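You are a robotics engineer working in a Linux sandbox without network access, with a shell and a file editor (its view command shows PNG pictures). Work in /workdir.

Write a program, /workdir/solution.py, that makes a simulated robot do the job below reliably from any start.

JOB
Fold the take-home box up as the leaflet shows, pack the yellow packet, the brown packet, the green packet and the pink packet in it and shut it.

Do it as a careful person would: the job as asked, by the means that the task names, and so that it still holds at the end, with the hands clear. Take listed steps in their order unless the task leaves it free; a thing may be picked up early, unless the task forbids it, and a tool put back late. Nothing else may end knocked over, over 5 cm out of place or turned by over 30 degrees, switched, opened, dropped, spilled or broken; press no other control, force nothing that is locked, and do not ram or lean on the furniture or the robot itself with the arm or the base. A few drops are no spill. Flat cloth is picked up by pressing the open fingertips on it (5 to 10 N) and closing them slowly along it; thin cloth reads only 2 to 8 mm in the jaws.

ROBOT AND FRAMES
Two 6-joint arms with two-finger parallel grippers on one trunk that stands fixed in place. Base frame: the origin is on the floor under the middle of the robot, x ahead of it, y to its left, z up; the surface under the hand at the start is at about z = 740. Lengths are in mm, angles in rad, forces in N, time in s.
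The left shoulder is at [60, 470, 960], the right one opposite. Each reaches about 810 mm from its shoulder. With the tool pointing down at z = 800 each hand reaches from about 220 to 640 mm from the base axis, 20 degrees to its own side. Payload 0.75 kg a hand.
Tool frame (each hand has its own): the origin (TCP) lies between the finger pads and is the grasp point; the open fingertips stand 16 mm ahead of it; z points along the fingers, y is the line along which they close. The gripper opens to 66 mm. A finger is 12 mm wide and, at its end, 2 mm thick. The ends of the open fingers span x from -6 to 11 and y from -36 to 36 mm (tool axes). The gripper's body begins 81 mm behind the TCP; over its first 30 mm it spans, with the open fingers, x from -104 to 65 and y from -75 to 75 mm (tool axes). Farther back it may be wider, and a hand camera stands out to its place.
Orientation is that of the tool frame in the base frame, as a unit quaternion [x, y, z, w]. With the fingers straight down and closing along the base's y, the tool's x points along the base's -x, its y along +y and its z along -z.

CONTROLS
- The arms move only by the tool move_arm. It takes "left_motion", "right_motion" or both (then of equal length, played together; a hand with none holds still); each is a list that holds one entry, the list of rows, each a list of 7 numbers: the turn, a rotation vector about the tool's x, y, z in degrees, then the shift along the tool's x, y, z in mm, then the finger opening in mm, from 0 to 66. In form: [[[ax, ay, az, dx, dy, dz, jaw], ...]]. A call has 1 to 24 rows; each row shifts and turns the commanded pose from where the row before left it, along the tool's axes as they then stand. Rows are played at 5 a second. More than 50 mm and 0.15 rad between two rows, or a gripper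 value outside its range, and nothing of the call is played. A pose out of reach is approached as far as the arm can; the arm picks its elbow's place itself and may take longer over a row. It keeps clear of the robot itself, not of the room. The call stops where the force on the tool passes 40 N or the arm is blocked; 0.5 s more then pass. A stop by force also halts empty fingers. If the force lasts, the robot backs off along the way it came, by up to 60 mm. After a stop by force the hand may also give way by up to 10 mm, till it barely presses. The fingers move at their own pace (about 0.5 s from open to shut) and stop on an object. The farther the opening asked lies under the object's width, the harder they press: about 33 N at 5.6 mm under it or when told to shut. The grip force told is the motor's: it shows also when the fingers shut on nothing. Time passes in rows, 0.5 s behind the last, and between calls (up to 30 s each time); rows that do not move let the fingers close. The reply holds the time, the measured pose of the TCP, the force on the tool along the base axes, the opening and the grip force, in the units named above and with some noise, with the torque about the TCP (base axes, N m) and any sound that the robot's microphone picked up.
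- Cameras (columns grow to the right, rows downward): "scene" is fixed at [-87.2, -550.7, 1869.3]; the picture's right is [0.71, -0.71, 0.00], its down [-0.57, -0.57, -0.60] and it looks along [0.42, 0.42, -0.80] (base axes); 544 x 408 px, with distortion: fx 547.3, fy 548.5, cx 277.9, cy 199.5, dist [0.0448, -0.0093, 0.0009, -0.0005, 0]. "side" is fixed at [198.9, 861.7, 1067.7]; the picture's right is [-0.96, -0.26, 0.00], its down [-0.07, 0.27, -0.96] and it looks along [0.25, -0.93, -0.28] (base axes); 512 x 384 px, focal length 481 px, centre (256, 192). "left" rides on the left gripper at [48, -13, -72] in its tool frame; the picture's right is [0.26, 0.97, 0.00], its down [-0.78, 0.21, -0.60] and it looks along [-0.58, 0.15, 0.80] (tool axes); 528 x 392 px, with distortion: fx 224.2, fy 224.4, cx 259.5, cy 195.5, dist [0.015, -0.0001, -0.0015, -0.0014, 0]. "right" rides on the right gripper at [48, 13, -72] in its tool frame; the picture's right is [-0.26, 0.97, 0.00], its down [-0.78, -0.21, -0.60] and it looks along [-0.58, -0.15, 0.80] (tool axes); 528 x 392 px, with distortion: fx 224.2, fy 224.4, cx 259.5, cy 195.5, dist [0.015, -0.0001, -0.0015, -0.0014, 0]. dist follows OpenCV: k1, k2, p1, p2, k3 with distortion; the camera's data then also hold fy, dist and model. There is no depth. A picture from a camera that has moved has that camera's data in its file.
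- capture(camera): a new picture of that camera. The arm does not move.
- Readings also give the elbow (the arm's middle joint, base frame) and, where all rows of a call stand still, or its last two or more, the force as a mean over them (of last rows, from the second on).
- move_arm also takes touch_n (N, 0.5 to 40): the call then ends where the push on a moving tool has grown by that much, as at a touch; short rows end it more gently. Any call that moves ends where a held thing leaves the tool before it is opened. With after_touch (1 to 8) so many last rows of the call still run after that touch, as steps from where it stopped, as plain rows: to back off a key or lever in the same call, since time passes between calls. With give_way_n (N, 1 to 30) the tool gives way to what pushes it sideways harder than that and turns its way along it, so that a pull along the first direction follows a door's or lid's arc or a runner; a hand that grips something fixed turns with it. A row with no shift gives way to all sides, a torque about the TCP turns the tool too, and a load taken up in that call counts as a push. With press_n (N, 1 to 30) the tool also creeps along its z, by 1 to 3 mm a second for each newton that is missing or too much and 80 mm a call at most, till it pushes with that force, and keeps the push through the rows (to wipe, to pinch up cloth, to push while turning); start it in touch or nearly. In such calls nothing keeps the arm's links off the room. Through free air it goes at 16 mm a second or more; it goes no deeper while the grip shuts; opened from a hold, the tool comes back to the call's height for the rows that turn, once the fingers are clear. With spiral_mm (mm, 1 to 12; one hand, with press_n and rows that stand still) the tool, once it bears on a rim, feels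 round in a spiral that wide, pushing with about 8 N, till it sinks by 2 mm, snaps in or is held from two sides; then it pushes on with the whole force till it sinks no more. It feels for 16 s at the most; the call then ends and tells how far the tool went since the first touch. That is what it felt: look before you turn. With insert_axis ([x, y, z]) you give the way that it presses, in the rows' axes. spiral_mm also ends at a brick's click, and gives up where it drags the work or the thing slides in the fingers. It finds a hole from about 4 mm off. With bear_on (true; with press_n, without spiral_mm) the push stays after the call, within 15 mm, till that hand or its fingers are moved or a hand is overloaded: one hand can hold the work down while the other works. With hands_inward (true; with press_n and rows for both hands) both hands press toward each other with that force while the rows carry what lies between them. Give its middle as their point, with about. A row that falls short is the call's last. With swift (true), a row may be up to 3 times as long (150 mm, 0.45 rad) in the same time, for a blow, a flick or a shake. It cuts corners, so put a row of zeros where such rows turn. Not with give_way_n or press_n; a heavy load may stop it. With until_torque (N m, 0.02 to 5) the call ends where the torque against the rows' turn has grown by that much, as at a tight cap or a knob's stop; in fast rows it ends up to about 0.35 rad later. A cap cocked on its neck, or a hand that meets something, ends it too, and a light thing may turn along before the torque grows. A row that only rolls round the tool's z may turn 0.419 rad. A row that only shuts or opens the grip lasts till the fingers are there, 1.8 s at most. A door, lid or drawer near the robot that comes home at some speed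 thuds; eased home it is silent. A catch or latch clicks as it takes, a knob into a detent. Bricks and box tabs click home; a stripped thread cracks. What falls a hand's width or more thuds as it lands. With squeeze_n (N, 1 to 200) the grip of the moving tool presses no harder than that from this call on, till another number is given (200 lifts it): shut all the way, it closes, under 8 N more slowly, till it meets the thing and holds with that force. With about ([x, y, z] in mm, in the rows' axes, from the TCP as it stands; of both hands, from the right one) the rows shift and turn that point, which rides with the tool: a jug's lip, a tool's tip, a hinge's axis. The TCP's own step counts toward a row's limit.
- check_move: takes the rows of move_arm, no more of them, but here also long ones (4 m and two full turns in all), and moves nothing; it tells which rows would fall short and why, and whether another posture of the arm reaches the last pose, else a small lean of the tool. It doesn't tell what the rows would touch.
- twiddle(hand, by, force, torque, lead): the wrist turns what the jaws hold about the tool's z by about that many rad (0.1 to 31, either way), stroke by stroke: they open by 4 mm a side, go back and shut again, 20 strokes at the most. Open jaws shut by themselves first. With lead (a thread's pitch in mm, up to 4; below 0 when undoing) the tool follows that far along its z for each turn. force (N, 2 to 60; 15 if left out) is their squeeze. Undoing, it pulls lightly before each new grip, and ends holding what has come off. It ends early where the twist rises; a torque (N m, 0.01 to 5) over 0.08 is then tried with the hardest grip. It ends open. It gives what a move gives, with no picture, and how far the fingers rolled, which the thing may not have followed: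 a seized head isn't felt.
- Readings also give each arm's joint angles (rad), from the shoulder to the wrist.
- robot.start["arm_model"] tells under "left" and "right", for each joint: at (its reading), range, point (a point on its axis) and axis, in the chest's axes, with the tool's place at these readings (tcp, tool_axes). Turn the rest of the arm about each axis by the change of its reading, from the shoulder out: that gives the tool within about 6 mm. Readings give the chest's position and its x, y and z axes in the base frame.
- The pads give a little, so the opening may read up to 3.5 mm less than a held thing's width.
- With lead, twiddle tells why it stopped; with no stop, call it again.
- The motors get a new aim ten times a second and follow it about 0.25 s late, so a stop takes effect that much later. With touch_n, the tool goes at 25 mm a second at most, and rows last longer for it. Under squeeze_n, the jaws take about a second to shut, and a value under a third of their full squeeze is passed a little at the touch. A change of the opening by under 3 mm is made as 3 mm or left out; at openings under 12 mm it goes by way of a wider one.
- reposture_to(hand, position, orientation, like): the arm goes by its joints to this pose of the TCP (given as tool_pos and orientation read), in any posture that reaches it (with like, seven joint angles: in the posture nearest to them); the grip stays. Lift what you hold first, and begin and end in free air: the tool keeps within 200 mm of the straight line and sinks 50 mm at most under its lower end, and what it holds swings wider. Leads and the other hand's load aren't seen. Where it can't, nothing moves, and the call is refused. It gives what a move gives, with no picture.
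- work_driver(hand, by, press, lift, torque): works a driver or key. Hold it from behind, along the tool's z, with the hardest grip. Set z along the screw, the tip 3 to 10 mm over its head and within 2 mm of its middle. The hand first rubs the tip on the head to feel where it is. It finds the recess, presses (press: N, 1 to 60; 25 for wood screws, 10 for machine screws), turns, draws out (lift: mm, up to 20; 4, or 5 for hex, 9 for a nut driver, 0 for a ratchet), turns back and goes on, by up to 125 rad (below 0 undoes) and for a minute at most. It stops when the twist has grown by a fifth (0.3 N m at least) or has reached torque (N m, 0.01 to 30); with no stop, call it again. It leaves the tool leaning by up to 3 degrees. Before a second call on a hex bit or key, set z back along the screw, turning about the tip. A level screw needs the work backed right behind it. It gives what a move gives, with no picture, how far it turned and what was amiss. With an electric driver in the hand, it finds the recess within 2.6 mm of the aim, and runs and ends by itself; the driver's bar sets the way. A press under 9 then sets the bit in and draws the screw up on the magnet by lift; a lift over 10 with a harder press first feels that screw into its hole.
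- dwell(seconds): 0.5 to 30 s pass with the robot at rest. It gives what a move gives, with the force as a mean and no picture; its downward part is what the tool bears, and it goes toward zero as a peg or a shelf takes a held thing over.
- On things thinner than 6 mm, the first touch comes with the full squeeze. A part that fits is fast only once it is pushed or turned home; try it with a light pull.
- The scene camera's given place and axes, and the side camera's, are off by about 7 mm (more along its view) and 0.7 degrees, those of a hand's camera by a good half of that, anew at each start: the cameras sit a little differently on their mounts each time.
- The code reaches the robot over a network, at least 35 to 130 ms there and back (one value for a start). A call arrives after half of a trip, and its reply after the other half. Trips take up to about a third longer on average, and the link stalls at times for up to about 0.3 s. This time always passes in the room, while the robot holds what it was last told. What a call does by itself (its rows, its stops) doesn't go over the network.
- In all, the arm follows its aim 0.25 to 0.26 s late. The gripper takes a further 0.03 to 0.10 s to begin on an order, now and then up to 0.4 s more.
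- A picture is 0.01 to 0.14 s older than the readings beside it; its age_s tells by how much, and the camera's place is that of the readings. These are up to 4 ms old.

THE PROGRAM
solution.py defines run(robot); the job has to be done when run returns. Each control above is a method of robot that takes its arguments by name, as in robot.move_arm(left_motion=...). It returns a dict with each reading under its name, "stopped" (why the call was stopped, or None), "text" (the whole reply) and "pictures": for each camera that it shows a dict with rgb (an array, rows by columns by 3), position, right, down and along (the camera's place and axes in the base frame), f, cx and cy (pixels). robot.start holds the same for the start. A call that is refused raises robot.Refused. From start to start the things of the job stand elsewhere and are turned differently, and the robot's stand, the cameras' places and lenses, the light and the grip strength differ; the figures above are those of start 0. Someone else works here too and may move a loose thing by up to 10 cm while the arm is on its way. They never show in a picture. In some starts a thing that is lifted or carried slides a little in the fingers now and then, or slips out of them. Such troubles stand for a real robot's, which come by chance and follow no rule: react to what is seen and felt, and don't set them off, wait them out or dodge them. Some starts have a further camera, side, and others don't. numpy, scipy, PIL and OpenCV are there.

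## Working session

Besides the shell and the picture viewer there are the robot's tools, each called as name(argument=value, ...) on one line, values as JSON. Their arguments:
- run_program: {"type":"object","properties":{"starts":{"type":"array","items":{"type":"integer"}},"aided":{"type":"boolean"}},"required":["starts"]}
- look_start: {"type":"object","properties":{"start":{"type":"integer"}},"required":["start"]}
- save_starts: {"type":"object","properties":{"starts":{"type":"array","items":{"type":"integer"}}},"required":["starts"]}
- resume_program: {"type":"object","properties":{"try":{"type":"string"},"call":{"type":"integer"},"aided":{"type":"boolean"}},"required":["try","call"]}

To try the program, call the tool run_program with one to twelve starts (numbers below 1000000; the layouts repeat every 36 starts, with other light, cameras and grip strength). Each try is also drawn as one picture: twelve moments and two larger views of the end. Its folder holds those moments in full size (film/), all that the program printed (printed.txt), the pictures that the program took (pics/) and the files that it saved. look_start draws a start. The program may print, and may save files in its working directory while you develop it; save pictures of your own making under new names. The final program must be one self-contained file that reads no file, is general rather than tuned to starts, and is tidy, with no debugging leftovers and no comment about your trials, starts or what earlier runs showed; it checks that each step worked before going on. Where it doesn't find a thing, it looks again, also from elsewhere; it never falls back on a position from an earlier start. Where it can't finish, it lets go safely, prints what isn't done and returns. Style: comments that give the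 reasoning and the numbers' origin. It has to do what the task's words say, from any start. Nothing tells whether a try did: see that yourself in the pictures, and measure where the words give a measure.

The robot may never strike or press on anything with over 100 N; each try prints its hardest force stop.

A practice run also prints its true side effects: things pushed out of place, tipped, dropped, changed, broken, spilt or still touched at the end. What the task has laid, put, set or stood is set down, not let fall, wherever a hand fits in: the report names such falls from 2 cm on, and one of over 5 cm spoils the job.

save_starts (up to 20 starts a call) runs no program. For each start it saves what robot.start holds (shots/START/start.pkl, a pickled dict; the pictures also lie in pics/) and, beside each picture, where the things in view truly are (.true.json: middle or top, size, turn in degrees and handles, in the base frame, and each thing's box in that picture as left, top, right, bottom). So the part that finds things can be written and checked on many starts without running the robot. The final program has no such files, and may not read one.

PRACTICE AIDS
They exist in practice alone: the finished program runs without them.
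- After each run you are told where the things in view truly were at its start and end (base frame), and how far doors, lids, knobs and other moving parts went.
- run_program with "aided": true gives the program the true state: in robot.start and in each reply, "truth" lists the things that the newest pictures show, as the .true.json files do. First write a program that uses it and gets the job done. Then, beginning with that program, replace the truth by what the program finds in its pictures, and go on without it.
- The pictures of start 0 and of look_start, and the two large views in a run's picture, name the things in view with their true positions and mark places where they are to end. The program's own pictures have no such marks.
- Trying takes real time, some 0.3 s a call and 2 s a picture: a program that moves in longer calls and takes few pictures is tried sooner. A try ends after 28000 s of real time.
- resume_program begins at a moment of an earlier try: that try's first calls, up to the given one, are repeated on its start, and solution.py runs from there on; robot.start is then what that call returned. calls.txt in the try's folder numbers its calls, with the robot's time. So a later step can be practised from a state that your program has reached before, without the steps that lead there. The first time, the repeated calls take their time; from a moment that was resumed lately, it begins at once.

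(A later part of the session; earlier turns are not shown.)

```bash
cd /workdir && cat src/7_rig.py
```

```text
# ------------------------------------------------------------------------ moving and looking

ROOM = Place(0, 0, 0)
CAMERA = vec(44.5, 0, -88)          # a hand's camera, from the middle of the fingertips
FREE_SIGHT = unit([-0.28, 0, 1])    # the middle of the part of its picture that the fingers leave


def viewing(axes, x, y, distance):
    """The aim from which a hand's camera sees a point of the table clear of its open fingers."""
    return Aim(vec(x, y, 0) - axes @ (FREE_SIGHT * distance + CAMERA), axes, OPEN)


class Rig:
    """Both arms and the cameras. Aims are in the box's frame unless another one is given."""

    def __init__(self, robot):
        self.robot = robot
        self.left, self.right = Arm('left', robot.start), Arm('right', robot.start)
        self.cameras = Cameras({'left': self.left, 'right': self.right})
        self.box = None
        self.views = []
        self.clicks = 0
        self.holds = {}
        self.doubts = {}

    def note(self, reply):
        self.left.read(reply)
        self.right.read(reply)
        self.clicks += sum(line.count('click') for line in reply['text'].splitlines() if 'heard' in line)

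    def play(self, paths, still=1, learn=False, **options):
        """Lead each arm along its path of aims (in the room), both in step."""
        groups = {arm: arm.rows(path) for arm, path in paths.items()}
        rows = {arm: [] for arm in paths}
        for k in range(max(map(len, groups.values())) + still):
            due = {arm: group[k] if k < len(group) else [] for arm, group in groups.items()}
            for arm, new in due.items():
                rows[arm] += new
                pause = [0] * 6 + rows[arm][-1][6:]
                rows[arm] += [pause] * (max(1, *map(len, due.values())) - len(new))
        for first in range(0, len(rows[arm]), 24):
            reply = self.robot.move_arm(**options, **{
                f'{arm.name}_motion': [np.array(own[first:first + 24]).tolist()] for arm, own in rows.items()})
            self.note(reply)
            if reply['stopped']:
                self.left.halt()
                self.right.halt()
                raise Trouble(reply['stopped'])
        for arm in paths if learn else ():
            arm.learn()

    def to_room(self, aim, last, frame=None):
        """An aim in the room's terms; what it leaves open stays as in the last one."""
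        frame = frame or self.box
        return Aim(frame.world(aim.tip), last.axes if aim.axes is None else frame.axes @ aim.axes,
                   last.jaw if aim.jaw is None else aim.jaw, frame.axes @ aim.push)

    def path(self, arm, *aims, step=40.0, frame=None):
        path = [arm.aim]
        for aim in aims:
            aim = aim if isinstance(aim, Aim) else Aim(aim)
            path += arm.line(path[-1], self.to_room(aim, path[-1], frame), step)
        return path[1:]

    def go(self, arm, *aims, step=40.0, frame=None, **options):
        """Move in straight lines through aims or mere points, by at most `step` mm a row."""
        self.play({arm: self.path(arm, *aims, step=step, frame=frame)}, **options)

    def fly(self, aims, frame=None):
        """Bring hands to their aims through free air, turning them as suits the joints."""
        self.play({arm: arm.swing(self.to_room(aim, arm.aim, frame)) for arm, aim in aims.items()},
                  learn=True)

    def slide(self, arm, aim, **options):
        """Go to an aim with the fingers sliding on what they hold. The robot takes that for a slip
        and stops both arms, so both are told their aims again."""
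        paths = {arm: self.path(arm, aim)}
        for _ in range(3):
            try:
                return self.play(paths, **options)
            except Trouble as trouble:
                if 'left the tool' not in str(trouble):
                    raise
                paths = {each: paths.get(each, [each.aim])[-1:] for each in (self.left, self.right)}

    def wait(self, seconds):
        self.note(self.robot.dwell(seconds=seconds))

    def tip(self, arm):
        return self.box.local(arm.pose()[0])

    def raised(self, arm, height):
        """The path straight up to a height above the table, without any push."""
        here = arm.aim._replace(push=NONE)
        top = here._replace(tip=vec(*here.tip[:2], max(here.tip[2], TABLE + height)))
        return [here] + arm.line(here, top, 30)

    def rise(self, arm, height):
        arm.holding = False
        self.holds.pop(arm.name, None)
        if arm.aim.tip[2] < TABLE + height - 1:
            self.play({arm: self.raised(arm, height)}, still=0)

    def hold(self, arm, u, v, axes, force, jaw=0.0):
        """Pin the card to the table with the fingertips' lower corner. True if the hold is new."""
        spot = vec(u, v, CARD) - finger(axes, V, 0, corner=True)
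        if arm.holding and self.holds.get(arm.name) == (u, v) and norm(self.tip(arm) - spot) < 12:
            self.press(arm, force)
            return False
        self.rise(arm, 25 if norm(self.tip(arm) - spot) < 60 else 90)
        self.fly({arm: Aim(spot + UP * np.clip(self.tip(arm)[2], 25, 90), axes, jaw)})
        self.go(arm, spot + UP * 12, step=25, learn=True)
        self.go(arm, spot, Aim(spot, push=-UP * force), step=6)
        arm.holding = True
        self.holds[arm.name] = u, v
        return True

    def press(self, arm, force):
        if abs(arm.aim.push[2] + force) > 1:
            self.play({arm: [arm.aim._replace(push=-UP * force)]})

    def braced(self, arm, sideways, steps=1):
        """A path on which a hand that holds the box leans against the other hand's push."""
        end = vec(*(self.box.axes @ sideways)[:2], arm.aim.push[2])
        return [arm.aim._replace(push=arm.aim.push + (end - arm.aim.push) * (k + 1) / steps)
                for k in range(steps)]

    def capture(self, *cameras):
        pictures = [self.robot.capture(camera=camera)['pictures'][camera] for camera in cameras]
        return [self.cameras.view(*each) for each in zip(cameras, pictures)]

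    def expect(self, name, angle, low, high):
        """Note that a crease is being moved: where it should end, and where it may."""
        self.box[name] = angle
        self.doubts[name] = low, high

    def look(self):
        """Update the box from new pictures."""
        self.views = self.capture(*(arm.name for arm in (self.left, self.right) if not arm.holding), 'scene')
        fits = []
        # If the box isn't near its last place, it has been moved: search for it in each view.
        for searched in [None] + self.views:
            box, views = copy.deepcopy(self.box), [copy.copy(view) for view in self.views]
            if searched:
                search_place(box, searched, 117, 24)
            fits.append((*track(box, views, self.doubts), box))
            if fits[-1][0] > 0.55:
                break
        self.quality, doubts, box = max(fits, key=lambda fit: fit[0])
        if self.quality < 0.35:
            raise Trouble("the box doesn't show clearly")
        self.box, self.doubts = box, doubts
```

```bash
cd /workdir && cat src/1_base.py src/2_box.py src/3_arm.py; cat dev/hook.py
```

```text
"""Fold a take-home box from its flat blank, pack four packets in it and shut it.

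Units are mm, N and s; angles are in degrees, except for joints and rotation vectors (rad).
Most moves are laid out in the box's own frame: its origin is on the table under the middle of
the box's base, u points away from the robot, v from the front wall to the lid, z up.
"""
import copy
import itertools
from collections import Counter, namedtuple

import cv2
import numpy as np
from scipy.optimize import least_squares, minimize
from scipy.spatial.transform import Rotation

TABLE = 740.0                       # height of the table top, from the job's description
U, V, UP = np.eye(3)
NONE = np.zeros(3)


class Trouble(Exception):
    """A step didn't go as meant: back off, look, and try it again."""


class GiveUp(Exception):
    """The job can't be finished."""


# ------------------------------------------------------------------------------------ geometry

def vec(*values):
    return np.array(values, float)


def norm(v):
    return float(np.linalg.norm(v))


def unit(v):
    return np.asarray(v, float) / (norm(v) + 1e-12)


def rot(w):
    """The matrix of a rotation vector."""
    angle = norm(w)
    x, y, z = unit(w)
    k = np.array([[0, -z, y], [z, 0, -x], [-y, x, 0]])
    return np.eye(3) + np.sin(angle) * k + (1 - np.cos(angle)) * k @ k


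def logrot(matrix):
    return Rotation.from_matrix(matrix).as_rotvec()


def turn(axis, degrees):
    return rot(axis * np.radians(degrees))


def squared(columns):
    """The rotation matrix nearest to three rounded axes."""
    return Rotation.from_matrix(np.array(columns, float).T).as_matrix()


def arc(start, towards, degrees):
    """The direction that far from `start` on the way to `towards`, and the way it is moving."""
    c, s = np.cos(np.radians(degrees)), np.sin(np.radians(degrees))
    return start * c + towards * s, towards * c - start * s


def heading(v):
    return np.degrees(np.arctan2(v[1], v[0]))


def wrap(degrees, period=360):
    return (degrees + period / 2) % period - period / 2


class Place:
    """A frame that lies on the table: x, y and the turn about the vertical."""

    def __init__(self, x, y, yaw):
        self.pose = vec(x, y, yaw)

    @property
    def axes(self):
        return turn(UP, self.pose[2])

    @property
    def origin(self):
        return vec(self.pose[0], self.pose[1], TABLE)

    def world(self, points):
        return np.asarray(points, float) @ self.axes.T + self.origin

    def local(self, points):
        return (points - self.origin) @ self.axes
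# ------------------------------------------------------------------------------------- the box
# The blank's measures are taken from pictures of it. The card is 3 mm thick and creases about
# its middle plane. "Near" and "far" are as seen from the robot.

CARD = 3.0
MID = CARD / 2
Panel = namedtuple('Panel', 'parent crease out length outline cuts')


def blank_panels():
    """Each panel: its parent, a point on its crease, the way it lies from there when flat, how
    far it reaches, its (convex) outline in the flat blank and the lines along which it is cut."""
    panels = {}

    def add(name, parent, crease, out, outline, cut, more=()):
        outline = np.array(outline, float)
        cuts = [(outline[i], outline[(i + 1) % len(outline)]) for i in cut]
        cuts += [(vec(*a), vec(*b)) for a, b in more]
        length = ((outline - crease) @ out[:2]).max()
        panels[name] = Panel(parent, vec(*crease, MID), out, length, outline, cuts)

    def strip(v0, half0, v1, half1):
        return [(-half0, v0), (half0, v0), (half1, v1), (-half1, v1)]

    add('base', None, (0, 0), V, strip(-86.5, 91.5, 86.5, 91.5), ())
    for s, hand in ((-1, 'near'), (1, 'far')):
        def flip(*points):
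            return [(s * u, v) for u, v in points]
        side = hand + ' side'
        add(side, 'base', (s * 91.5, 0), s * U,
            flip((91.5, -83.2), (135, -83.2), (135, 83.2), (91.5, 83.2)), [1])
        add(hand + ' front ear', side, (s * 113.5, -83.2), -V,
            flip((94.3, -83.2), (94.3, -138.7), (123.3, -138.7), (133, -119.3), (133, -83.2)),
            [1, 2, 3])
        add(hand + ' back ear', side, (s * 113.5, 83.2), V,
            flip((94.3, 83.2), (94.3, 133.4), (123.3, 133.4), (133, 114), (133, 83.2)), [1, 2, 3])
    add('front wall', 'base', (0, -86.5), -V, strip(-86.5, 91.5, -129.6, 91.5), [1, 3])
    add('wall top', 'front wall', (0, -129.6), -V, strip(-129.6, 88.8, -136.3, 88.3), ())
    add('inner wall', 'wall top', (0, -136.3), -V, strip(-136.3, 88.3, -176.2, 85.6), [1, 3],
        [((a, v), (b, v)) for a, b, v in ((-85.6, -67.5, -176.2), (-65, -34, -179.1),
                                          (-31.5, 31.5, -176.2), (34, 65, -179.1),
                                          (67.5, 85.6, -176.2))])
    add('back wall', 'base', (0, 86.5), V, strip(86.5, 91.5, 129.8, 91.5), [1, 3])
    add('lid', 'back wall', (0, 129.8), V, strip(129.8, 86.8, 293, 86.8), ())
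    for s, hand in ((-1, 'near'), (1, 'far')):
        curve = ((86.8, 135.7), (93, 136.8), (101, 143), (111, 154.5), (121, 174), (121, 272),
                 (86.8, 285))
        add(hand + ' wing', 'lid', (s * 86.8, 220), s * U, [(s * u, v) for u, v in curve],
            [1, 2, 3, 4, 5])
    add('flap', 'lid', (0, 293), V, strip(293, 81.7, 328, 69.3), [1, 2, 3])
    return panels


PANELS = blank_panels()
NAMES = list(PANELS)
STATE = 3 + len(NAMES) - 1          # unknowns: the place, and an angle for all but the base
PARENT = np.array([NAMES.index(panel.parent or 'base') for panel in PANELS.values()])
CREASE = np.array([panel.crease for panel in PANELS.values()])
HINGE = np.array([np.cross(panel.out, UP) for panel in PANELS.values()])
# CARRIES[a, b]: panel b turns with the crease of panel a. No chain is longer than three creases.
CARRIES = np.array([[a in (b, PARENT[b], PARENT[PARENT[b]], 0) for b in range(len(NAMES))]
                    for a in range(len(NAMES))])
SLOTS = [((s * 31.5, v), (s * 68, v), way) for s in (-1, 1) for v, way in ((-82.1, 1), (-77.6, -1))]
MARK_SPACING = 5.0


class Box(Place):
    """Where the box lies, and the angle of each crease (0 is flat, 90 is as in the shut box)."""

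    def __init__(self, x, y, yaw):
        super().__init__(x, y, yaw)
        self.angles = np.zeros(len(NAMES))

    def __getitem__(self, name):
        return self.angles[NAMES.index(name)]

    def __setitem__(self, name, angle):
        self.angles[NAMES.index(name)] = angle

    def frames(self):
        """For each panel the rotation and shift that take it from the flat blank to the room."""
        turns = Rotation.from_rotvec(HINGE * np.radians(self.angles)[:, None]).as_matrix()
        shifts = CREASE - np.einsum('pij,pj->pi', turns, CREASE)
        turns[0], shifts[0] = self.axes, self.origin
        for k, parent in list(enumerate(PARENT))[1:]:
            turns[k], shifts[k] = turns[parent] @ turns[k], turns[parent] @ shifts[k] + shifts[parent]
        return turns, shifts

    def outlines(self):
        return [np.c_[panel.outline, np.full(len(panel.outline), MID)] @ axes.T + shift
                for panel, axes, shift in zip(PANELS.values(), *self.frames())]


def fences():
    """Each panel's outline as eight half planes: a point is within if point @ out < at."""
    outs, ats = np.zeros((len(NAMES), 2, 8)), np.ones((len(NAMES), 1, 8))
    for k, panel in enumerate(PANELS.values()):
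        for i, (a, b) in enumerate(zip(panel.outline, np.roll(panel.outline, -1, axis=0))):
            outs[k, :, i] = outward(a, b, panel)
            ats[k, 0, i] = a @ outs[k, :, i]
    return outs, ats


def outward(a, b, panel):
    out = unit([b[1] - a[1], a[0] - b[0]])
    return out * np.sign(out @ (a - panel.outline.mean(0)))


def edge_marks():
    """Points along the cut edges and creases: place, outward way, panel, and whether it is cut."""
    marks = []

    def add(a, b, out, panel, cut):
        length = norm(b - a)
        count = max(1, round((length - 4) / MARK_SPACING))
        for k in range(count):
            point = a + (b - a) * (2 + (k + 0.5) / count * (length - 4)) / length
            marks.append((vec(*point, MID), vec(*out, 0), NAMES.index(panel), cut))

    for name, panel in PANELS.items():
        for a, b in panel.cuts:
            add(a, b, outward(a, b, panel), name, True)
        if panel.parent:
            root = [p for p in panel.outline if abs((p - panel.crease[:2]) @ panel.out[:2]) < 0.1]
            add(root[0], root[-1], -panel.out[:2], name, False)
    for a, b, way in SLOTS:
        add(vec(*a), vec(*b), (0, way), 'base', True)
    return [np.array(column) for column in zip(*marks)]


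MARK_AT, MARK_OUT, MARK_PANEL, MARK_CUT = edge_marks()
FENCE_OUT, FENCE_AT = fences()


# ------------------------------------------------------------------------------------ the arms
# The robot's readings are some mm and degrees off, and its joints are soft and stick. So each
# arm has a model that is calibrated from pictures, and its commands are led on by what the
# joints will lag. A wanted push is made by commanding as far beyond as the joints give under it.

JOINTS = [0, 1, 3, 4, 5, 6]         # the third of the seven readings belongs to no real joint
OPEN = 66.0
TIP = vec(3.5, 0, 16)               # middle of the fingertips in the tool frame, found by touch
TIP_HALF = 5.0                      # half the width of a fingertip
STIFFNESS = vec(145, 300, 296, 54, 90, 10)      # N m / rad, from pressing on the table
# Calibration: offsets of the six joints, shift and turn of the camera on its mount, shift and
# turn of the arm's foot. The spreads follow the errors that the robot's description gives.
ARM_SPREAD = np.repeat([0.02, 0.05, 3.0, 0.007, 2.0, 0.003], 3)

# Where the fingertips are to be, how the tool is turned, the opening and the push on the work.
Aim = namedtuple('Aim', 'tip axes jaw push', defaults=(None, None, NONE))


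class Arm:
    def __init__(self, name, start):
        model, chest = start['arm_model'][name], vec(*start['chest position'])
        self.name = name
        self.zero = np.array(model['at'])[JOINTS]
        self.axis = np.array([unit(model['axis'][j]) for j in JOINTS])
        self.pivot = np.array(model['point'])[JOINTS] + chest
        self.limits = np.array(model['range'])[JOINTS] + [0.03, -0.03]
        self.home = model['tcp'] + chest, squared(model['tool_axes'])
        self.calibration = np.zeros(18)
        self.lag = np.zeros(6)      # learnt on top of the friction model
        self.jaw = OPEN
        self.holding = False        # keeps the senses, so that friction doesn't eat the push
        self.read(start)
        self.halt()

    def read(self, reply):
        def get(key):
            return reply[f'{self.name}_{key}']
        self.joints = np.array(get('joint angles'))[JOINTS]
        self.told = vec(*get('tool_pos')), Rotation.from_quat(get('orientation')).as_matrix()
        self.width = get('grip_width')

    def halt(self):
        """At the start and after a stop, the robot's command is where the arm stands."""
        self.command = self.told
        self.lifting = False        # takes the shoulder's friction as spent downwards
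        if not self.holding or norm(self.pose()[0] - self.aim.tip) > 10:
            self.wanted = self.joints
            self.aim = Aim(*self.pose(), self.jaw)
            self.sense = np.zeros(6)        # the way in which each joint last moved
            self.holding = False

    def chain(self, joints):
        """The TCP and tool axes as the robot reckons them, with the joints' axes and pivots."""
        turned, shift, axes, pivots = np.eye(3), NONE, [], []
        for axis, pivot, angle in zip(self.axis, self.pivot, joints - self.zero):
            axes.append(turned @ axis)
            pivots.append(turned @ pivot + shift)
            turned = turned @ rot(axis * angle)
            shift = pivots[-1] - turned @ pivot
        return turned @ self.home[0] + shift, turned @ self.home[1], np.array(axes), np.array(pivots)

    def pose(self, joints=None, calibration=None):
        """Where the fingertips truly are and how the tool is turned."""
        c = self.calibration if calibration is None else calibration
        tcp, axes = self.chain((self.joints if joints is None else joints) + c[:6])[:2]
        foot = rot(c[15:])
        return foot @ (tcp + axes @ TIP - self.pivot[0]) + self.pivot[0] + c[12:15], foot @ axes

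    def solve(self, aim, joints):
        """The joint angles for an aim, near the given ones, and by how many mm they miss it."""
        c = self.calibration
        foot = rot(c[15:])
        axes = foot.T @ aim.axes
        tcp = foot.T @ (aim.tip - self.pivot[0] - c[12:15]) + self.pivot[0] - axes @ TIP
        for _ in range(30):
            here, turned, spin, pivots = self.chain(joints + c[:6])
            error = np.r_[tcp - here, 200 * logrot(axes @ turned.T)]    # 200 mm: the hand's length
            if norm(error) < 0.03:
                break
            slope = np.vstack([np.cross(spin, here - pivots).T, 200 * spin.T])
            damping = np.eye(6) * (4 + 0.05 * error @ error)
            step = np.linalg.solve(slope.T @ slope + damping, slope.T @ error)
            joints, before = np.clip(joints + step, *self.limits.T), joints
            if norm(joints - before) < 2e-5:
                break
        return joints, norm(error)

    def posture(self, aim):
        """As solve, but from afar: elbow up, forearm unrolled and wrist bent down."""
        swing = np.radians(heading(aim.tip - self.pivot[0]) - heading(self.home[0] - self.pivot[0]))
        seed = vec(self.zero[0] + self.axis[0, 2] * swing, 0.7, 1.3, 0, 0.9, 0)
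        axes = self.chain(seed)[1]
        seed[5] = np.radians(heading(axes.T @ aim.axes[:, 0])) * np.sign(self.axis[5] @ self.home[1][:, 2])
        return self.solve(aim, np.clip(seed, *self.limits.T))

    def line(self, start, end, step):
        """Aims along the straight way, at most `step` mm and 0.11 rad apart."""
        spin = logrot(start.axes.T @ end.axes)
        count = int(max(norm(end.tip - start.tip) / step, norm(spin) / 0.11)) + 1
        return [Aim(start.tip + (end.tip - start.tip) * t, start.axes @ rot(spin * t),
                    start.jaw + (end.jaw - start.jaw) * t, start.push + (end.push - start.push) * t)
                for t in np.arange(1, count + 1) / count]

    def swing(self, end):
        """Aims along the straight way, with the tool turned as the joints take it most simply."""
        start, first, last = self.aim, self.wanted, self.posture(end)[0]
        turned = [self.chain(first + (last - first) * t)[1] for t in np.linspace(0, 1, 9)]
        spin = 8 * max(norm(logrot(a.T @ b)) for a, b in zip(turned, turned[1:]))
        count = int(max(norm(end.tip - start.tip) / 44, spin / 0.135, max(abs(last - first)) / 0.16)) + 1
        return [Aim(start.tip + (end.tip - start.tip) * t, self.pose(first + (last - first) * t)[1],
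                    start.jaw + (end.jaw - start.jaw) * t) for t in np.arange(1, count) / count] + [end]

    def friction(self, joints):
        """The middle and half the width of the band in which each joint sticks (rad), measured by
        moving it to and fro. The shoulder's band grows with the weight that it holds out."""
        tcp, _, _, pivots = self.chain(joints)
        out = [norm((point - pivots[0])[:2]) / 1000 for point in (pivots[2], pivots[4], tcp)]
        load = 0.8 * out[0] + out[1] + 0.4 * out[2]
        return (vec(0, 14.7 - 27.5 * load, -4, 0, 3.4, 0) / 1000 + self.lag,
                vec(2.9, 7.8 + 14.5 * load, 6.4, 4.7, 3.5, 3.5) / 1000)

    def give(self, joints, push):
        tcp, axes, spin, pivots = self.chain(joints)
        return np.cross(spin, tcp + axes @ TIP - pivots) @ push / 1000 / STIFFNESS

    def rows(self, path):
        """For each aim of the path, the rows of move_arm that lead to it."""
        rows, joints = [], self.joints
        last = joints + self.give(joints, self.aim.push)
        for aim in path:
            joints = self.solve(aim, joints)[0]
            loaded = joints + self.give(joints, aim.push)
            if not self.holding:
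                change = loaded - last
                self.sense = np.where(abs(change) > 1e-5, np.clip(change / 0.001, -1, 1), self.sense)
            if self.lifting:
                self.sense[1] = 1
            middle, half = self.friction(loaded)
            (tcp, axes), last = self.command, loaded
            self.command = self.chain(loaded + middle + half * self.sense)[:2]
            shift, spin = self.command[0] - tcp, logrot(axes.T @ self.command[1])
            count = int(max(norm(shift) / 49, norm(spin) / 0.147)) + 1      # a row's limits
            rows.append([[*np.degrees(spin / count), *(shift / count @ axes @ rot(spin * k / count)),
                          np.clip(aim.jaw, 0, OPEN)] for k in range(count)])
            self.aim, self.jaw, self.wanted = aim, aim.jaw, joints
        return rows

    def learn(self):
        """After a move in free air, what the joints still lack is lag that the model missed."""
        self.lag += 0.8 * np.clip(self.wanted - self.joints, -0.03, 0.03) * (abs(self.sense) > 0.99)


def leaning(lean, towards):
    """Tool axes: fingers down, the hand leant over to a heading, camera on top, jaws level."""
    return turn(UP, towards) @ turn(V, lean) @ np.diag([-1.0, 1, -1])


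def across(lean, outward=10):
    """Tool axes: jaws closing along v and the fingers pointing that far to +v and to +u."""
    return turn(U, lean) @ turn(V, -outward) @ np.diag([-1.0, 1, -1])


def finger(axes, side, jaw, corner=False):
    """From the middle of the fingertips to the one on the given side, or to its lower corner."""
    low = -TIP_HALF * np.sign(axes[2, 0]) * (corner and abs(axes[2, 0]) > 0.03)
    return axes @ vec(low, np.sign(axes[:, 1] @ side) * jaw / 2, 0)


# ================================================================== DEV HOOK (never shipped)
import pickle, glob, time, os, traceback
from scipy.spatial import cKDTree
np.set_printoptions(suppress=True, linewidth=220, precision=1)
exec(open('/workdir/dev/geo.py').read())
CFG = dict(OVERRIDE=False, STOP=None, RUN=None, MOVES=True)
exec(CFGTEXT)
TRUE = {'left side':'near side','right side':'far side','left front ear':'near front ear','right front ear':'far front ear','left back ear':'near back ear','right back ear':'far back ear','front wall':'front wall','wall top':'wall top','inner wall':'inner wall','back wall':'back wall','lid':'lid','left lid wing':'near wing','right lid wing':'far wing','lid flap':'flap'}
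def short(n): return ''.join(w[0] for w in n.split()) + ('g' if 'wing' in n else 'l' if n == 'flap' else '')
_LOG = open('log.txt', 'w')
def log(*a): print(*a, file=_LOG, flush=True)
def fmt(v, d=0): return '[' + ' '.join(f'{x:.{d}f}' for x in np.ravel(v)) + ']'
class Spy:
    def __init__(s, robot):
        s.r = robot; s.n = 0; s.start = robot.start; s.Refused = robot.Refused; s.t = robot.start.get('clock', 0)
        s.parts = {}; s.fresh = {}; s.packets = []; s.job = None; s.last = None; s.tbox = None
    def take(s, r):
        s.t = r.get('clock', s.t); s.last = r
        for x in r.get('truth') or []:
            n = x['name'].replace('take-home box', '').strip()
            if n in TRUE: s.parts[TRUE[n]] = x; s.fresh[TRUE[n]] = s.n
            if n == '': s.tbox = x
            if n == 'packet':
                s.packets = [p for p in s.packets if p[0] >= s.n - 3 and norm(np.subtract(p[1]['centre'], x['centre'])) > 6] + [(s.n, x)]
        m = [l[:200] for l in r.get('text', '').split('\n') if any(w in l for w in ('sound', 'click', 'thud', 'heard', 'reach', 'stopped in')) and not l.startswith('clock')]
        if m or r.get('stopped'): log('     !!', s.n, r.get('stopped'), m[:2])
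        return r
    def truebox(s, age=3):
        if not s.tbox: return None
        P = {k: v for k, v in s.parts.items() if s.fresh[k] >= s.n - age}
        ys = [heading(np.subtract(P['far ' + k]['pivot'], P['near ' + k]['pivot'])) for k in ('side', 'wing') if 'far ' + k in P and 'near ' + k in P]
        b = Box(*s.tbox['centre'][:2], np.mean(ys) if ys else s.tbox['yaw'])
        for k, v in s.parts.items(): b[k] = v['now']
        if 'lid' in P and 'back wall' not in P:
            x = b.local(np.array(P['lid']['pivot'])); b['back wall'] = heading([x[1] - 86.5, x[2] - 1.5]); P['back wall'] = 0
        b.fresh = list(P); b.tilt = s.tbox['tilt']
        return b
    def line(s, age=0):
        b = s.truebox(age)
        if b is None: return ''
        return 'T%s%s ' % (fmt(b.pose), '/%d' % b.tilt if b.tilt else '') + ' '.join(f'{short(k)}={b[k]:.0f}' for k in NAMES if k in b.fresh and abs(b[k]) >= 1)
    def __getattr__(s, name):
        f = getattr(s.r, name)
        def call(**kw):
            s.n += 1
            r = s.take(f(**kw))
            if name == 'capture': r['pictures'][kw['camera']]['call'] = s.n
            return r
        return call
_note = Rig.note
def note(self, reply):
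    _note(self, reply)
    if CFG['MOVES'] and self.box is not None:
        import sys
        f = sys._getframe(1); names = []
        while f and len(names) < 1:
            if f.f_code.co_name not in ('play', 'go', 'fly', 'wait', 'rise', 'note', 'play_', '<lambda>'): names.append(f'{f.f_code.co_name}:{f.f_lineno}')
            f = f.f_back
        s = self.robot
        log(f'   {s.n:3d} {s.t:4.0f} {names[0]:20s}', *[f"{a.name[0].upper()}{fmt(self.tip(a))}d{fmt(self.box.axes.T @ (a.pose()[0] - a.aim.tip))}F{fmt(self.box.axes.T @ reply[a.name + '_force'])}w{a.width:.0f}" for a in (self.left, self.right) if self.tip(a)[2] < 200], s.line())
Rig.note = note
_play = Rig.play
def play_(self, paths, **kw):
    g = (99,)
    for i in range(max(len(p) for p in paths.values())):
        H = [handpts(a, *(paths[a][min(i, len(paths[a]) - 1)][:3] if a in paths else (*a.pose(), a.width))) for a in (self.left, self.right)] if i % 2 == 0 else None
        if H and np.linalg.norm(H[0]['rail'][0] - H[1]['rail'][0]) < 300: g = min(g, gap(*H) + (i,))
    if g[0] < 10: log('     GAP', self.robot.n + 1, g)
    for a, p in paths.items():
        miss = a.solve(p[-1], a.posture(p[-1])[0])[1]
        if miss > 2: log('     MISS', self.robot.n + 1, a.name, round(miss), fmt(p[-1].tip))
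    return _play(self, paths, **kw)
Rig.play = play_
_cview = Cameras.view
def cview(self, camera, picture):
    v = _cview(self, camera, picture); v.call = picture.get('call', 0); return v
Cameras.view = cview
def vrec(v): return dict(camera=v.camera, call=v.call, position=v.position, axes=v.axes, white=v.white, told=v.told)
_look = Rig.look
def look_(self, *a, **kw):
    s = self.robot; prior, doubts = copy.deepcopy(self.box), dict(self.doubts); t0 = time.process_time(); err = None
    try: out = _look(self, *a, **kw)
    except Trouble as e: err = e
    b = s.truebox()
    msg = ' '.join(f'{short(k)}={self.box[k]:.0f}' + (('' if abs(self.box[k] - b[k]) < 2.5 else f'({b[k]:.0f})' + ('*' if abs(self.box[k] - b[k]) > 7 else '')) if b and k in b.fresh else '?' * bool(b)) for k in NAMES if abs(self.box[k]) >= 1 or b and abs(b[k]) >= 2)
    log(f'  LOOK {s.n} q={getattr(self, "quality", 0):.2f} cpu{time.process_time() - t0:.1f}', fmt(self.box.pose, 1), 'err' + fmt(self.box.pose - b.pose, 1) if b else '', msg, err or '')
    pickle.dump(dict(prior=(prior.pose, prior.angles), doubts=doubts, views=[vrec(v) for v in self.views], got=(self.box.pose, self.box.angles), truth=b and (b.pose, b.angles, b.fresh),
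                     hands=[(a.pose(), a.width) for a in (self.left, self.right)], packed=dict(getattr(self, 'packed', {})), packets=dict(getattr(self, 'packets', {}))), open(f'look_{s.n:03d}.pkl', 'wb'))
    if CFG['OVERRIDE'] and b:
        if err or norm((self.box.pose - b.pose)[:2]) > 12: self.box.pose = b.pose
        for k in b.fresh: self.box[k] = b[k] if abs(b[k]) > 1 else 0
        self.doubts = {}
    elif err: raise err
    else: return out
Rig.look = look_
def plain(x):
    if isinstance(x, (Arm, Cameras, Box, View)): return {'__c': type(x).__name__, **{k: plain(v) for k, v in x.__dict__.items() if k not in ('tone', 'clear', 'arms')}}
    if isinstance(x, tuple) and hasattr(x, '_fields'): return {'__t': type(x).__name__, 'v': [plain(v) for v in x]}
    if type(x) in (list, tuple): return type(x)(plain(v) for v in x)
    if type(x) is dict: return {k: plain(v) for k, v in x.items()}
    return x
def unplain(x):
    if type(x) is dict and '__c' in x:
        o = object.__new__(globals()[x['__c']]); o.__dict__.update({k: unplain(v) for k, v in x.items() if k != '__c'}); return o
    if type(x) is dict and '__t' in x: return globals()[x['__t']](*[unplain(v) for v in x['v']])
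    if type(x) in (list, tuple): return type(x)(unplain(v) for v in x)
    if type(x) is dict: return {k: unplain(v) for k, v in x.items()}
    return x
def save(job):
    s = job.robot
    pickle.dump(dict(job=plain({k: v for k, v in job.__dict__.items() if k not in ('robot', 'views')}), spy={k: v for k, v in s.__dict__.items() if k not in ('r', 'start', 'Refused', 'job', 'last')}, start0=s.start0), open(f'job_{s.n:03d}.pkl', 'wb'))
_next = Job.next_step
def next_(self):
    step = _next(self); s = self.robot
    log(f'STEP call {s.n} t{s.t:.0f}', step and step[0], '|', s.line(3))
    s.steps.append(step and step[0])
    save(self)
    if step and CFG['STOP'] and any(w in step[0] for w in CFG['STOP'].split('|')) and len(s.steps) > s.first: raise SystemExit
    if step and sum(x == step[0] for x in s.steps[s.first - 1:]) > CFG.get('MAX', 5): print('too many'); raise SystemExit
    return step
Job.next_step = next_
_survey = Bench.survey
def survey_(self):
    _survey(self); s = self.robot; b = s.truebox(9)
    log('  SURVEY', fmt(self.box.pose, 1), b and fmt(self.box.pose - b.pose, 1), 'table', fmt(self.table), 'leaflet', fmt(self.leaflet), {k: fmt(v) for k, v in self.packets.items()}, 'sightings', len(self.cameras.sightings))
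Bench.survey = survey_
_fp = find_packet
def find_packet(colour, views, *a, **kw):
    r = _fp(colour, views, *a, **kw); P = [p[1] for p in SPY.packets]
    t = min(P, key=lambda p: norm(np.subtract(p['centre'][:2], r[0][:2]))) if P else None
    log('  PACKET', SPY.n, colour, fmt(r[0]), '%.2f' % r[1], t and 'err%s z%.0f tilt%d' % (fmt([*(r[0][:2] - t['centre'][:2]), wrap(r[0][2] - t['yaw'], 180)]), t['centre'][2] - TABLE, t['tilt']))
    return r
_print = print
def print(*a, **kw):
    if 'file' not in kw: _print('>>', *a, file=_LOG, flush=True)
    _print(*a, **kw)
_Job, _run = Job, run
def run(robot):
    global SPY, Job
    SPY = s = Spy(robot); s.steps = []; s.first = 1
    if CFG['RUN']:
        files = sorted(glob.glob(f"/workdir/runs/{CFG['RUN']}/job_{CFG['CALL']:03d}.pkl"))
        d = pickle.load(open(files[0], 'rb')); s.__dict__.update(d['spy']); s.start = d['start0']; s.first = len(s.steps); s.steps.pop()
        job = _Job(s); job.__dict__.update(unplain(d['job'])); job.cameras.arms = {'left': job.left, 'right': job.right}
        job.tries.clear()
        Job = lambda robot: job
        if CFG.get('PRE'): globals()['job'] = job
    else: s.start0 = {k: v for k, v in robot.start.items() if k not in ('pictures', 'truth')}
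    try:
        if CFG.get('PRE'): exec(open('/workdir/dev/' + CFG['PRE'] + '.py').read(), globals())
        _run(s)
    except SystemExit: print('STOPPED by hook')
    except Exception: print(traceback.format_exc())
    print(f'calls {s.n} t{s.t:.0f} steps {len(s.steps)} last: {s.steps[-1]} |', s.line(10**6))
```

```bash
cd /workdir && python3 lg.py 055_start7 340 400 | cut -c1-220 | head -70; cat dev/geo.py
```

```text
340 t545 bend:1621 L[92 236 70]d[2 -1 1]F[0 0 -3]w16 R[0 202 2]d[-2 -6 -4]F[0 1 17]w0  fwg=89
341 t546 watch:1291 L[91 237 75]d[2 0 0]F[0 -1 -2]w16  
342 t548 watch:1292 L[5 312 114]d[5 0 0]F[4 -1 -2]w66  
  LOOK 344 q=0.72 [361.2 -73.7 0.7] err[0.2 -1.7 -0.3] fwg=86(89)
STEP call 344 t548 fold the near wing up 
345 t551 prise:1545 L[-97 214 78]d[-1 -1 2]F[1 0 2]w66  
     !! 346 None ["left hand out of reach, approached as far as the arm can: row 3 (row 3: the arm would meet the robot's body; sh
346 t553 prise:1546 L[-98 216 21]d[-1 1 6]F[0 -1 2]w66  
     GAP 347 (6.4, 'cam', 'rail', 2)
     !! 347 None ["left hand out of reach, approached as far as the arm can: row 2 (row 2: the arm would meet the robot's body; sh
347 t554 prise:1547 L[-96 218 10]d[0 3 4]F[1 2 3]w66  
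     GAP 348 (5.9, 'cam', 'rail', 0)
348 t555 prise:1556 L[-82 213 15]d[7 -2 6]F[-2 2 0]w66  
     GAP 349 (2.2, 'cam', 'rail', 0)
349 t556 prise:1557 L[-70 212 18]d[19 -3 9]F[-1 1 0]w66 R[0 203 2]d[-3 -6 -4]F[8 1 22]w0 T[360 -72 1] 
     GAP 350 (6.6, 'cam', 'rail', 0)
350 t560 prise:1562 L[-61 211 43]d[21 -4 12]F[-1 0 -3]w66  
351 t562 prise:1571   
352 t563 prise:1572 L[-95 209 52]d[4 -6 7]F[2 -3 -4]w66 R[0 202 1]d[-3 -7 -5]F[-2 -2 21]w0  
353 t564 watch:1291 L[-96 210 83]d[2 -5 8]F[-1 1 -2]w66  
354 t567 watch:1292 L[5 307 124]d[5 -5 11]F[1 0 1]w66  
  LOOK 356 q=0.76 [360.6 -73.5 0.7] err[0.6 -1.5 -0.2] 
STEP call 356 t567 fold the near wing up 
357 t570 prise:1545 L[-95 216 78]d[2 1 3]F[1 0 2]w66  
     !! 358 None ["left hand out of reach, approached as far as the arm can: row 3 (row 3: the arm would meet the robot's body; sh
358 t572 prise:1546 L[-97 216 22]d[0 2 7]F[1 -1 3]w66  
     GAP 359 (5.8, 'cam', 'rail', 2)
     !! 359 None ["left hand out of reach, approached as far as the arm can: row 2 (row 2: the arm would meet the robot's body; sh
359 t573 prise:1547 L[-96 214 13]d[0 0 8]F[0 0 2]w66  
     GAP 360 (5.0, 'cam', 'rail', 0)
360 t574 prise:1556 L[-80 213 18]d[9 -2 8]F[-1 1 1]w66  
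     GAP 361 (1.8, 'cam', 'rail', 0)
361 t575 prise:1557 L[-68 211 21]d[21 -4 12]F[-2 3 0]w66 R[1 203 2]d[-2 -6 -3]F[8 -3 23]w0  
     GAP 362 (5.6, 'cam', 'rail', 0)
362 t579 prise:1562 L[-59 210 46]d[23 -4 14]F[0 -1 -3]w66  
363 t581 prise:1571   
364 t582 prise:1572 L[-93 208 57]d[6 -7 12]F[2 -3 -3]w66 R[2 203 3]d[-2 -6 -3]F[0 -2 27]w0  
365 t583 watch:1291 L[-95 206 85]d[4 -9 10]F[1 0 -3]w66  
366 t586 watch:1292 L[7 306 119]d[7 -6 5]F[1 -1 1]w66  
  LOOK 368 q=0.75 [360.7 -73.3 0.7] err[0.7 -1.3 -0.2] 
STEP call 368 t586 fold the near wing up 
369 t589 prise:1545 L[-92 216 81]d[4 2 5]F[1 -1 2]w66  
370 t591 prise:1546 L[-97 217 21]d[-1 3 5]F[1 -1 2]w66  
     GAP 371 (6.4, 'cam', 'rail', 2)
     !! 371 None ["left hand out of reach, approached as far as the arm can: row 2 (row 2: the arm would meet the robot's body; sh
371 t592 prise:1547 L[-95 217 12]d[1 3 7]F[-1 3 4]w66  
     GAP 372 (4.9, 'cam', 'rail', 0)
372 t593 prise:1556 L[-79 210 19]d[10 -4 10]F[-2 2 1]w66 R[1 203 2]d[-3 -6 -3]F[0 1 22]w0  
     GAP 373 (1.9, 'cam', 'rail', 0)
373 t594 prise:1557 L[-68 211 21]d[21 -3 12]F[-2 2 0]w66 R[-1 202 3]d[-4 -6 -3]F[7 1 20]w0 T[359 -72 1] 
     GAP 374 (5.6, 'cam', 'rail', 0)
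374 t599 prise:1562 L[-59 208 45]d[23 -6 14]F[-1 0 -4]w66 T[359 -73 1] 
375 t600 prise:1571   
376 t601 prise:1572 L[-94 206 56]d[5 -8 10]F[2 -3 -3]w66 R[-1 202 3]d[-4 -6 -3]F[-2 -2 20]w0  
377 t602 watch:1291 L[-93 205 84]d[5 -9 9]F[0 1 -3]w66  
378 t605 watch:1292 L[3 308 116]d[3 -5 2]F[2 -2 1]w66  
  LOOK 380 q=0.73 [359.8 -73.9 0.8] err[0.8 -0.9 -0.2] fw=92?
STEP call 380 t605 fold the near wing up 
381 t608 prise:1545 L[-91 213 83]d[5 -2 8]F[1 0 2]w66  
     GAP 382 (9.7, 'cam', 'rail', 2)
     !! 382 None ["left hand out of reach, approached as far as the arm can: row 3 (row 3: the arm would meet the robot's body; sh
382 t610 prise:1546 L[-95 220 24]d[1 5 9]F[1 0 2]w66 R[2 203 3]d[-3 -6 -3]F[-3 -3 22]w0 T[359 -72 1] 
     GAP 383 (6.2, 'cam', 'rail', 2)
     !! 383 None ["left hand out of reach, approached as far as the arm can: row 2 (row 2: the arm would meet the robot's body; sh
383 t611 prise:1547 L[-94 218 13]d[2 3 8]F[-1 2 2]w66  
     GAP 384 (5.9, 'cam', 'rail', 0)
384 t612 prise:1556 L[-78 209 20]d[10 -6 11]F[-2 3 1]w66  
     GAP 385 (1.1, 'cam', 'rail', 0)
385 t613 prise:1557 L[-66 210 23]d[22 -5 14]F[-3 1 0]w66 R[0 203 2]d[-5 -6 -4]F[6 -4 23]w0  
     GAP 386 (6.2, 'cam', 'rail', 0)
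from scipy.spatial import cKDTree
def _shell(f,h0,h1,st=5):
    P=[]
    for h in np.linspace(h0,h1,int((h1-h0)/st)+2):
        x0,x1,y0,y1=f(h); X=np.linspace(x0,x1,int((x1-x0)/st)+2); Y=np.linspace(y0,y1,int((y1-y0)/st)+2)
        P+=[(x,y,-h) for x in X for y in Y if h in(h0,h1) or x in(x0,x1) or y in(y0,y1)]
    return np.array(P)
_FING=np.vstack([_shell(lambda h:(-6-.4*h,5+.25*h,.07*h,1.5+.42*h),0,65,3),_shell(lambda h:(-26,26,3,30),62,97)])
def _body(cy): return {'rail':_shell(lambda h:(-22,22,-75,75),97,123),'cam':_shell(lambda h:(35,65,cy-15,cy+15),75,110),'dummy':_shell(lambda h:(-104,-20,-22,22),115,160),'motor':_shell(lambda h:(-25,25,-35,35),123,216,8)}
_BODY={'left':_body(-13),'right':_body(13)}
def handpts(a,tip,R,jaw,q=None):
    D=dict(_BODY[a.name]); D['f+']=_FING+[0,jaw/2,0]; D['f-']=_FING*[1,-1,1]-[0,jaw/2,0]
    D={k:v@R.T+tip for k,v in D.items()}
    if q is not None:
        P=a.chain(q)[3]; w=tip-R[:,2]*216; d=unit(P[2]-w); n=unit(np.cross(d,UP)); m=np.cross(d,n)
        D['fore']=np.array([w+d*t+30*(n*np.cos(b)+m*np.sin(b)) for t in range(-20,300,12) for b in np.arange(0,6.28,.5)])
    return D
def gap(A,B):
    ka=[k for k,v in A.items() for _ in v]; kb=[k for k,v in B.items() for _ in v]
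    d,i=cKDTree(np.vstack(list(B.values()))).query(np.vstack(list(A.values()))); j=d.argmin()
    return round(float(d[j]),1),ka[j],kb[i[j]]
```

```bash
cd /workdir && python3 lg.py 055_start7 213 312 | cut -c1-200
```

```text
STEP call 213 t345 fold the front wall 
214 t346 hold:1074 L[2 42 24]d[3 0 -1]F[3 -2 -2]w0 R[-2 -162 130]d[-1 3 0]F[3 2 -1]w64 T[370 1 -3] ns=89 nfe=85 nbe=86 fs=86 ffe=85 fbe=85
215 t347 hold:1075 L[3 33 32]d[3 -1 1]F[0 1 -2]w0  
216 t348 hold:1076 L[-1 34 15]d[-1 0 -3]F[0 -1 2]w0  
217 t350 hold:1077 L[-1 34 5]d[-1 0 0]F[2 -3 20]w0  
218 t351 watch:1292 R[-1 -138 116]d[-1 1 1]F[-3 -3 2]w64  
  LOOK 220 q=0.81 [371.6 -0.6 -3.1] err[1.6 -1.6 -0.3] ns=88 nfe=85 nbe=86 fs=88 ffe=85 fbe=84
221 t355 prise:1545 R[7 -154 75]d[2 -2 -1]F[-1 -2 1]w64  
222 t357 prise:1546 R[6 -152 17]d[1 0 2]F[1 1 3]w64 T[369 1 -3] 
223 t358 prise:1547 R[2 -155 0]d[-2 -3 -5]F[1 0 7]w64  
224 t359 prise:1556 R[4 -143 1]d[-1 1 0]F[-6 -12 9]w65  
225 t361 prise:1557 L[-1 35 5]d[-1 1 -1]F[-1 5 22]w0 R[4 -142 1]d[-1 2 0]F[-7 -24 12]w66 T[370 2 -3] 
226 t364 prise:1562 R[4 -136 27]d[-1 -6 -9]F[-2 -14 0]w66  fw=6 wt=12 iw=11
227 t365 prise:1570 R[5 -129 35]d[0 -2 -3]F[-1 -10 1]w66  fw=2 wt=27 iw=19
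228 t366 prise:1570 R[4 -118 40]d[-1 9 2]F[1 -4 0]w64  fw=6 wt=40 iw=17
229 t368 prise:1571   
230 t369 prise:1572 L[-2 35 4]d[-2 2 -1]F[2 -2 20]w0 R[6 -153 44]d[1 0 -1]F[2 4 -2]w64  wt=18 iw=6
231 t370 watch:1291 R[4 -155 72]d[-1 -1 -3]F[0 -1 -3]w64  
232 t373 watch:1292 R[2 -138 113]d[2 1 -2]F[3 4 -1]w64  
  LOOK 234 q=0.82 [371.8 0.7 -2.9] err[1.8 -1.3 -0.1] wt=11(18)* iw=11(6)
STEP call 234 t373 fold the front wall 
235 t378 raise_front:1758 R[-1 -153 71]d[-1 -1 1]F[1 1 2]w64 T[370 3 -3] 
236 t380 raise_front:1759 R[1 -152 12]d[1 -2 -2]F[-2 -3 2]w64  
237 t384 raise_front:1760 R[1 -48 80]d[1 3 3]F[-2 -7 2]w64  nfe=88 ffe=87 fw=70 wt=41 iw=15
238 t384 raise_front:1761 R[0 -57 97]d[0 -1 -6]F[2 4 -2]w64  nfe=86 fw=39 wt=20 iw=6
239 t388 watch:1292 R[1 -138 113]d[1 1 -1]F[3 3 -1]w64 T[369 3 -3] ffe=85 fw=34
  LOOK 241 q=0.79 [371.4 1.1 -2.8] err[2.4 -1.9 -0.0] fw=35 wt=12(20)* iw=13(6)*
STEP call 241 t388 fold the front wall 
242 t390 press:1084   
243 t394 roll_front:1780 R[1 -189 107]d[1 1 2]F[5 3 -2]w44  
244 t396 roll_front:1781 R[2 -180 13]d[2 1 3]F[-1 -2 2]w44  
245 t397 roll_front:1782 R[-2 -105 64]d[-2 1 0]F[-2 -5 3]w44  nfe=88 ffe=87 fw=73 wt=30 iw=10
246 t399 roll_front:1792 L[-1 34 5]d[-2 2 -1]F[0 1 15]w0 R[-3 -82 54]d[-3 -2 -4]F[-2 -3 4]w44  ffe=89 fw=85 wt=40 iw=14
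247 t401 roll_front:1792 R[-4 -78 32]d[-4 -6 -8]F[-3 -4 5]w42  fs=89 wt=89 iw=16
248 t403 roll_front:1792 R[-4 -76 23]d[-4 -2 -2]F[-5 -3 7]w31  nfe=90 fw=88 wt=97 iw=38
249 t405 roll_front:1794 R[-1 -72 13]d[-1 0 2]F[-2 -3 6]w34  iw=43
     !! 250 stopped in row 3 (right hand): the held thing left the tool; the commanded pose is now the measured one ['stopped in r
250 t406 slide:1044 L[-1 33 5]d[-2 1 0]F[1 1 1]w0 R[-1 -75 12]d[-1 0 1]F[-2 -2 3]w25 T[370 3 -3] iw=55
251 t408 slide:1044 L[-1 33 5]d[-2 1 -1]F[3 -6 12]w0 R[-1 -76 11]d[-1 -1 0]F[4 9 1]w28  
252 t410 slide:1044 R[-3 -77 11]d[-3 1 0]F[3 10 -4]w22 T[369 2 -3] iw=61
253 t411 slide:1044  T[367 2 -3] wt=90 iw=72
254 t413 slide:1044 L[-4 32 4]d[-5 0 -1]F[3 -7 10]w0 R[-5 -79 12]d[-5 4 1]F[2 10 8]w18 T[367 1 -3] wt=87 iw=76
255 t414 slide:1044 R[-5 -80 11]d[-5 3 0]F[-3 4 6]w18  wt=85 iw=78
256 t415 press:1084   
257 t416 lock_front:1804 R[-3 -81 24]d[-3 2 2]F[1 7 -3]w24  wt=82 iw=67
258 t418 lock_front:1805 R[-3 -82 24]d[-3 1 2]F[-4 2 4]w15  wt=85 iw=79
259 t419 slide:1044 R[-3 -82 23]d[-3 1 3]F[-1 5 17]w15  
260 t420 slide:1044 L[-3 33 5]d[-4 1 -1]F[1 -1 7]w0  
261 t421 slide:1044 R[-3 -82 23]d[-3 1 7]F[-6 -3 18]w15  
262 t422 slide:1044   
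263 t424 slide:1044 R[-2 -82 20]d[-2 1 8]F[-6 -1 22]w15  
264 t425 slide:1044   
265 t426 slide:1044 L[-4 32 5]d[-4 0 0]F[-1 -2 12]w0 R[-3 -81 21]d[-2 0 2]F[0 4 -6]w16 T[366 1 -3] 
266 t427 lock_front:1811 L[-4 32 5]d[-5 0 0]F[0 -3 7]w0 R[-4 -82 21]d[-1 -1 0]F[0 1 3]w26  wt=83 iw=70
267 t428 lock_front:1812 R[-9 -84 57]d[-6 -3 -5]F[-1 0 -2]w26  nfe=87 ffe=87 fw=51 wt=56 iw=45
268 t429 watch:1291 R[-7 -86 70]d[-4 -5 -5]F[-1 0 -2]w26  
269 t433 watch:1292 R[-3 -107 113]d[-3 -3 -2]F[4 4 -2]w66 T[366 1 -4] 
  LOOK 271 q=0.86 [367.5 -0.1 -3.9] err[1.5 -1.1 -0.1] fw=51 wt=51(56) iw=51(45)
STEP call 271 t433 fold the front wall 
272 t436 press:1084 L[-1 34 5]d[-5 0 -1]F[2 -5 11]w0 R[3 -106 113]d[-3 -3 -2]F[3 3 -2]w66  
273 t440 roll_front:1780 R[-2 -110 103]d[-2 0 -2]F[3 3 -3]w66  
274 t442 roll_front:1781 R[0 -100 37]d[0 0 1]F[-3 -3 2]w66  
275 t444 roll_front:1782 L[-1 35 4]d[-4 1 -1]F[0 0 16]w0 R[-2 -65 57]d[-2 0 -1]F[-4 -10 4]w66 T[366 1 -3] nfe=90 ffe=90 fw=91
276 t446 roll_front:1790 R[-1 -80 45]d[-1 -3 -7]F[-2 -4 2]w46 T[366 2 -3] nfe=88 ffe=88 fw=73
277 t448 roll_front:1792 R[-2 -78 33]d[-2 -6 -7]F[-3 -5 2]w42  fw=69 wt=68 iw=51
278 t450 roll_front:1792 R[0 -76 23]d[0 -2 -2]F[-3 -3 2]w32  fw=85 wt=77 iw=61
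279 t452 roll_front:1794 R[4 -71 15]d[4 1 4]F[-3 -6 4]w35  wt=79
280 t453 slide:1044 R[3 -76 11]d[3 -1 0]F[1 2 3]w25  nfe=90 ffe=90 fw=88 wt=88 iw=66
     !! 281 stopped in row 3 (right hand): the held thing left the tool; the commanded pose is now the measured one ['stopped in r
281 t455 slide:1044 L[0 34 6]d[-4 1 0]F[1 -1 2]w0 R[3 -78 12]d[3 0 1]F[-2 -3 1]w17  wt=84 iw=80
282 t456 slide:1044 L[0 34 5]d[-4 1 0]F[-1 -2 11]w0 T[366 2 -4] 
283 t457 slide:1044 R[3 -78 13]d[3 3 2]F[4 7 -4]w16  wt=82 iw=84
284 t459 slide:1044   wt=72 iw=101
285 t460 slide:1044 R[3 -81 13]d[3 2 2]F[5 6 -5]w10  fw=90 wt=70 iw=107
286 t462 press:1084   iw=110
287 t463 lock_front:1804 R[2 -81 24]d[2 2 2]F[0 -1 -3]w24  iw=108
288 t464 lock_front:1805 R[2 -82 23]d[2 1 1]F[-1 -1 0]w9  
289 t466 slide:1044 L[-1 34 5]d[-4 1 0]F[2 -2 5]w0 R[2 -82 23]d[2 1 3]F[0 0 15]w9  
290 t467 slide:1044   
291 t468 slide:1044   
292 t469 slide:1044   
     !! 293 None ['heard: click, click']
293 t470 slide:1044 R[3 -82 14]d[3 1 2]F[-1 1 14]w9  wt=81 iw=100
294 t471 slide:1044 L[-1 34 5]d[-4 1 0]F[0 2 14]w0 R[3 -82 16]d[0 0 2]F[-2 -3 -6]w9 T[366 2 -4]/1 
295 t473 lock_front:1811 L[-1 35 5]d[-4 1 0]F[0 -2 9]w0 R[4 -82 16]d[1 0 1]F[0 -1 0]w25 T[366 2 -4] iw=98
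296 t474 lock_front:1812 R[4 -81 63]d[2 1 1]F[-1 1 -3]w25  
297 t475 lock_front:1815 R[2 -79 63]d[2 2 1]F[0 -1 0]w0  
298 t477 lock_front:1816 R[1 -83 43]d[1 -2 -3]F[3 3 18]w0  
299 t478 watch:1291 R[3 -81 74]d[3 0 -1]F[-1 -1 -2]w0  
300 t482 watch:1292 R[1 -104 114]d[1 0 0]F[3 4 -1]w66  
  LOOK 302 q=0.68 [366.8 1.2 -4.0] err[0.8 -0.8 -0.2] fw=88 wt=95(80)* iw=95(98)
STEP call 302 t482 slide the tray into reach 
303 t488 shift:1822 R[2 -84 72]d[2 -1 2]F[-3 -5 1]w30  
304 t490 shift:1823 R[2 -82 32]d[2 1 2]F[1 0 0]w30  
305 t491 shift:1824 R[2 -82 32]d[2 1 2]F[2 1 6]w9  iw=100
306 t493 stand_by:1280 L[3 33 112]d[-2 1 2]F[-1 1 -2]w0  
307 t495 stand_by:1283   
308 t497 shift:1827 R[0 -82 32]d[0 1 2]F[3 4 -1]w9 T[361 -68 0] 
309 t499 shift:1828 R[0 -83 31]d[0 0 1]F[-1 -2 2]w26  iw=98
310 t500 watch:1291 R[-2 -82 73]d[-2 1 -2]F[0 -1 -3]w26  
311 t504 watch:1292 R[-2 -72 132]d[-2 2 -2]F[4 2 -2]w66  
```

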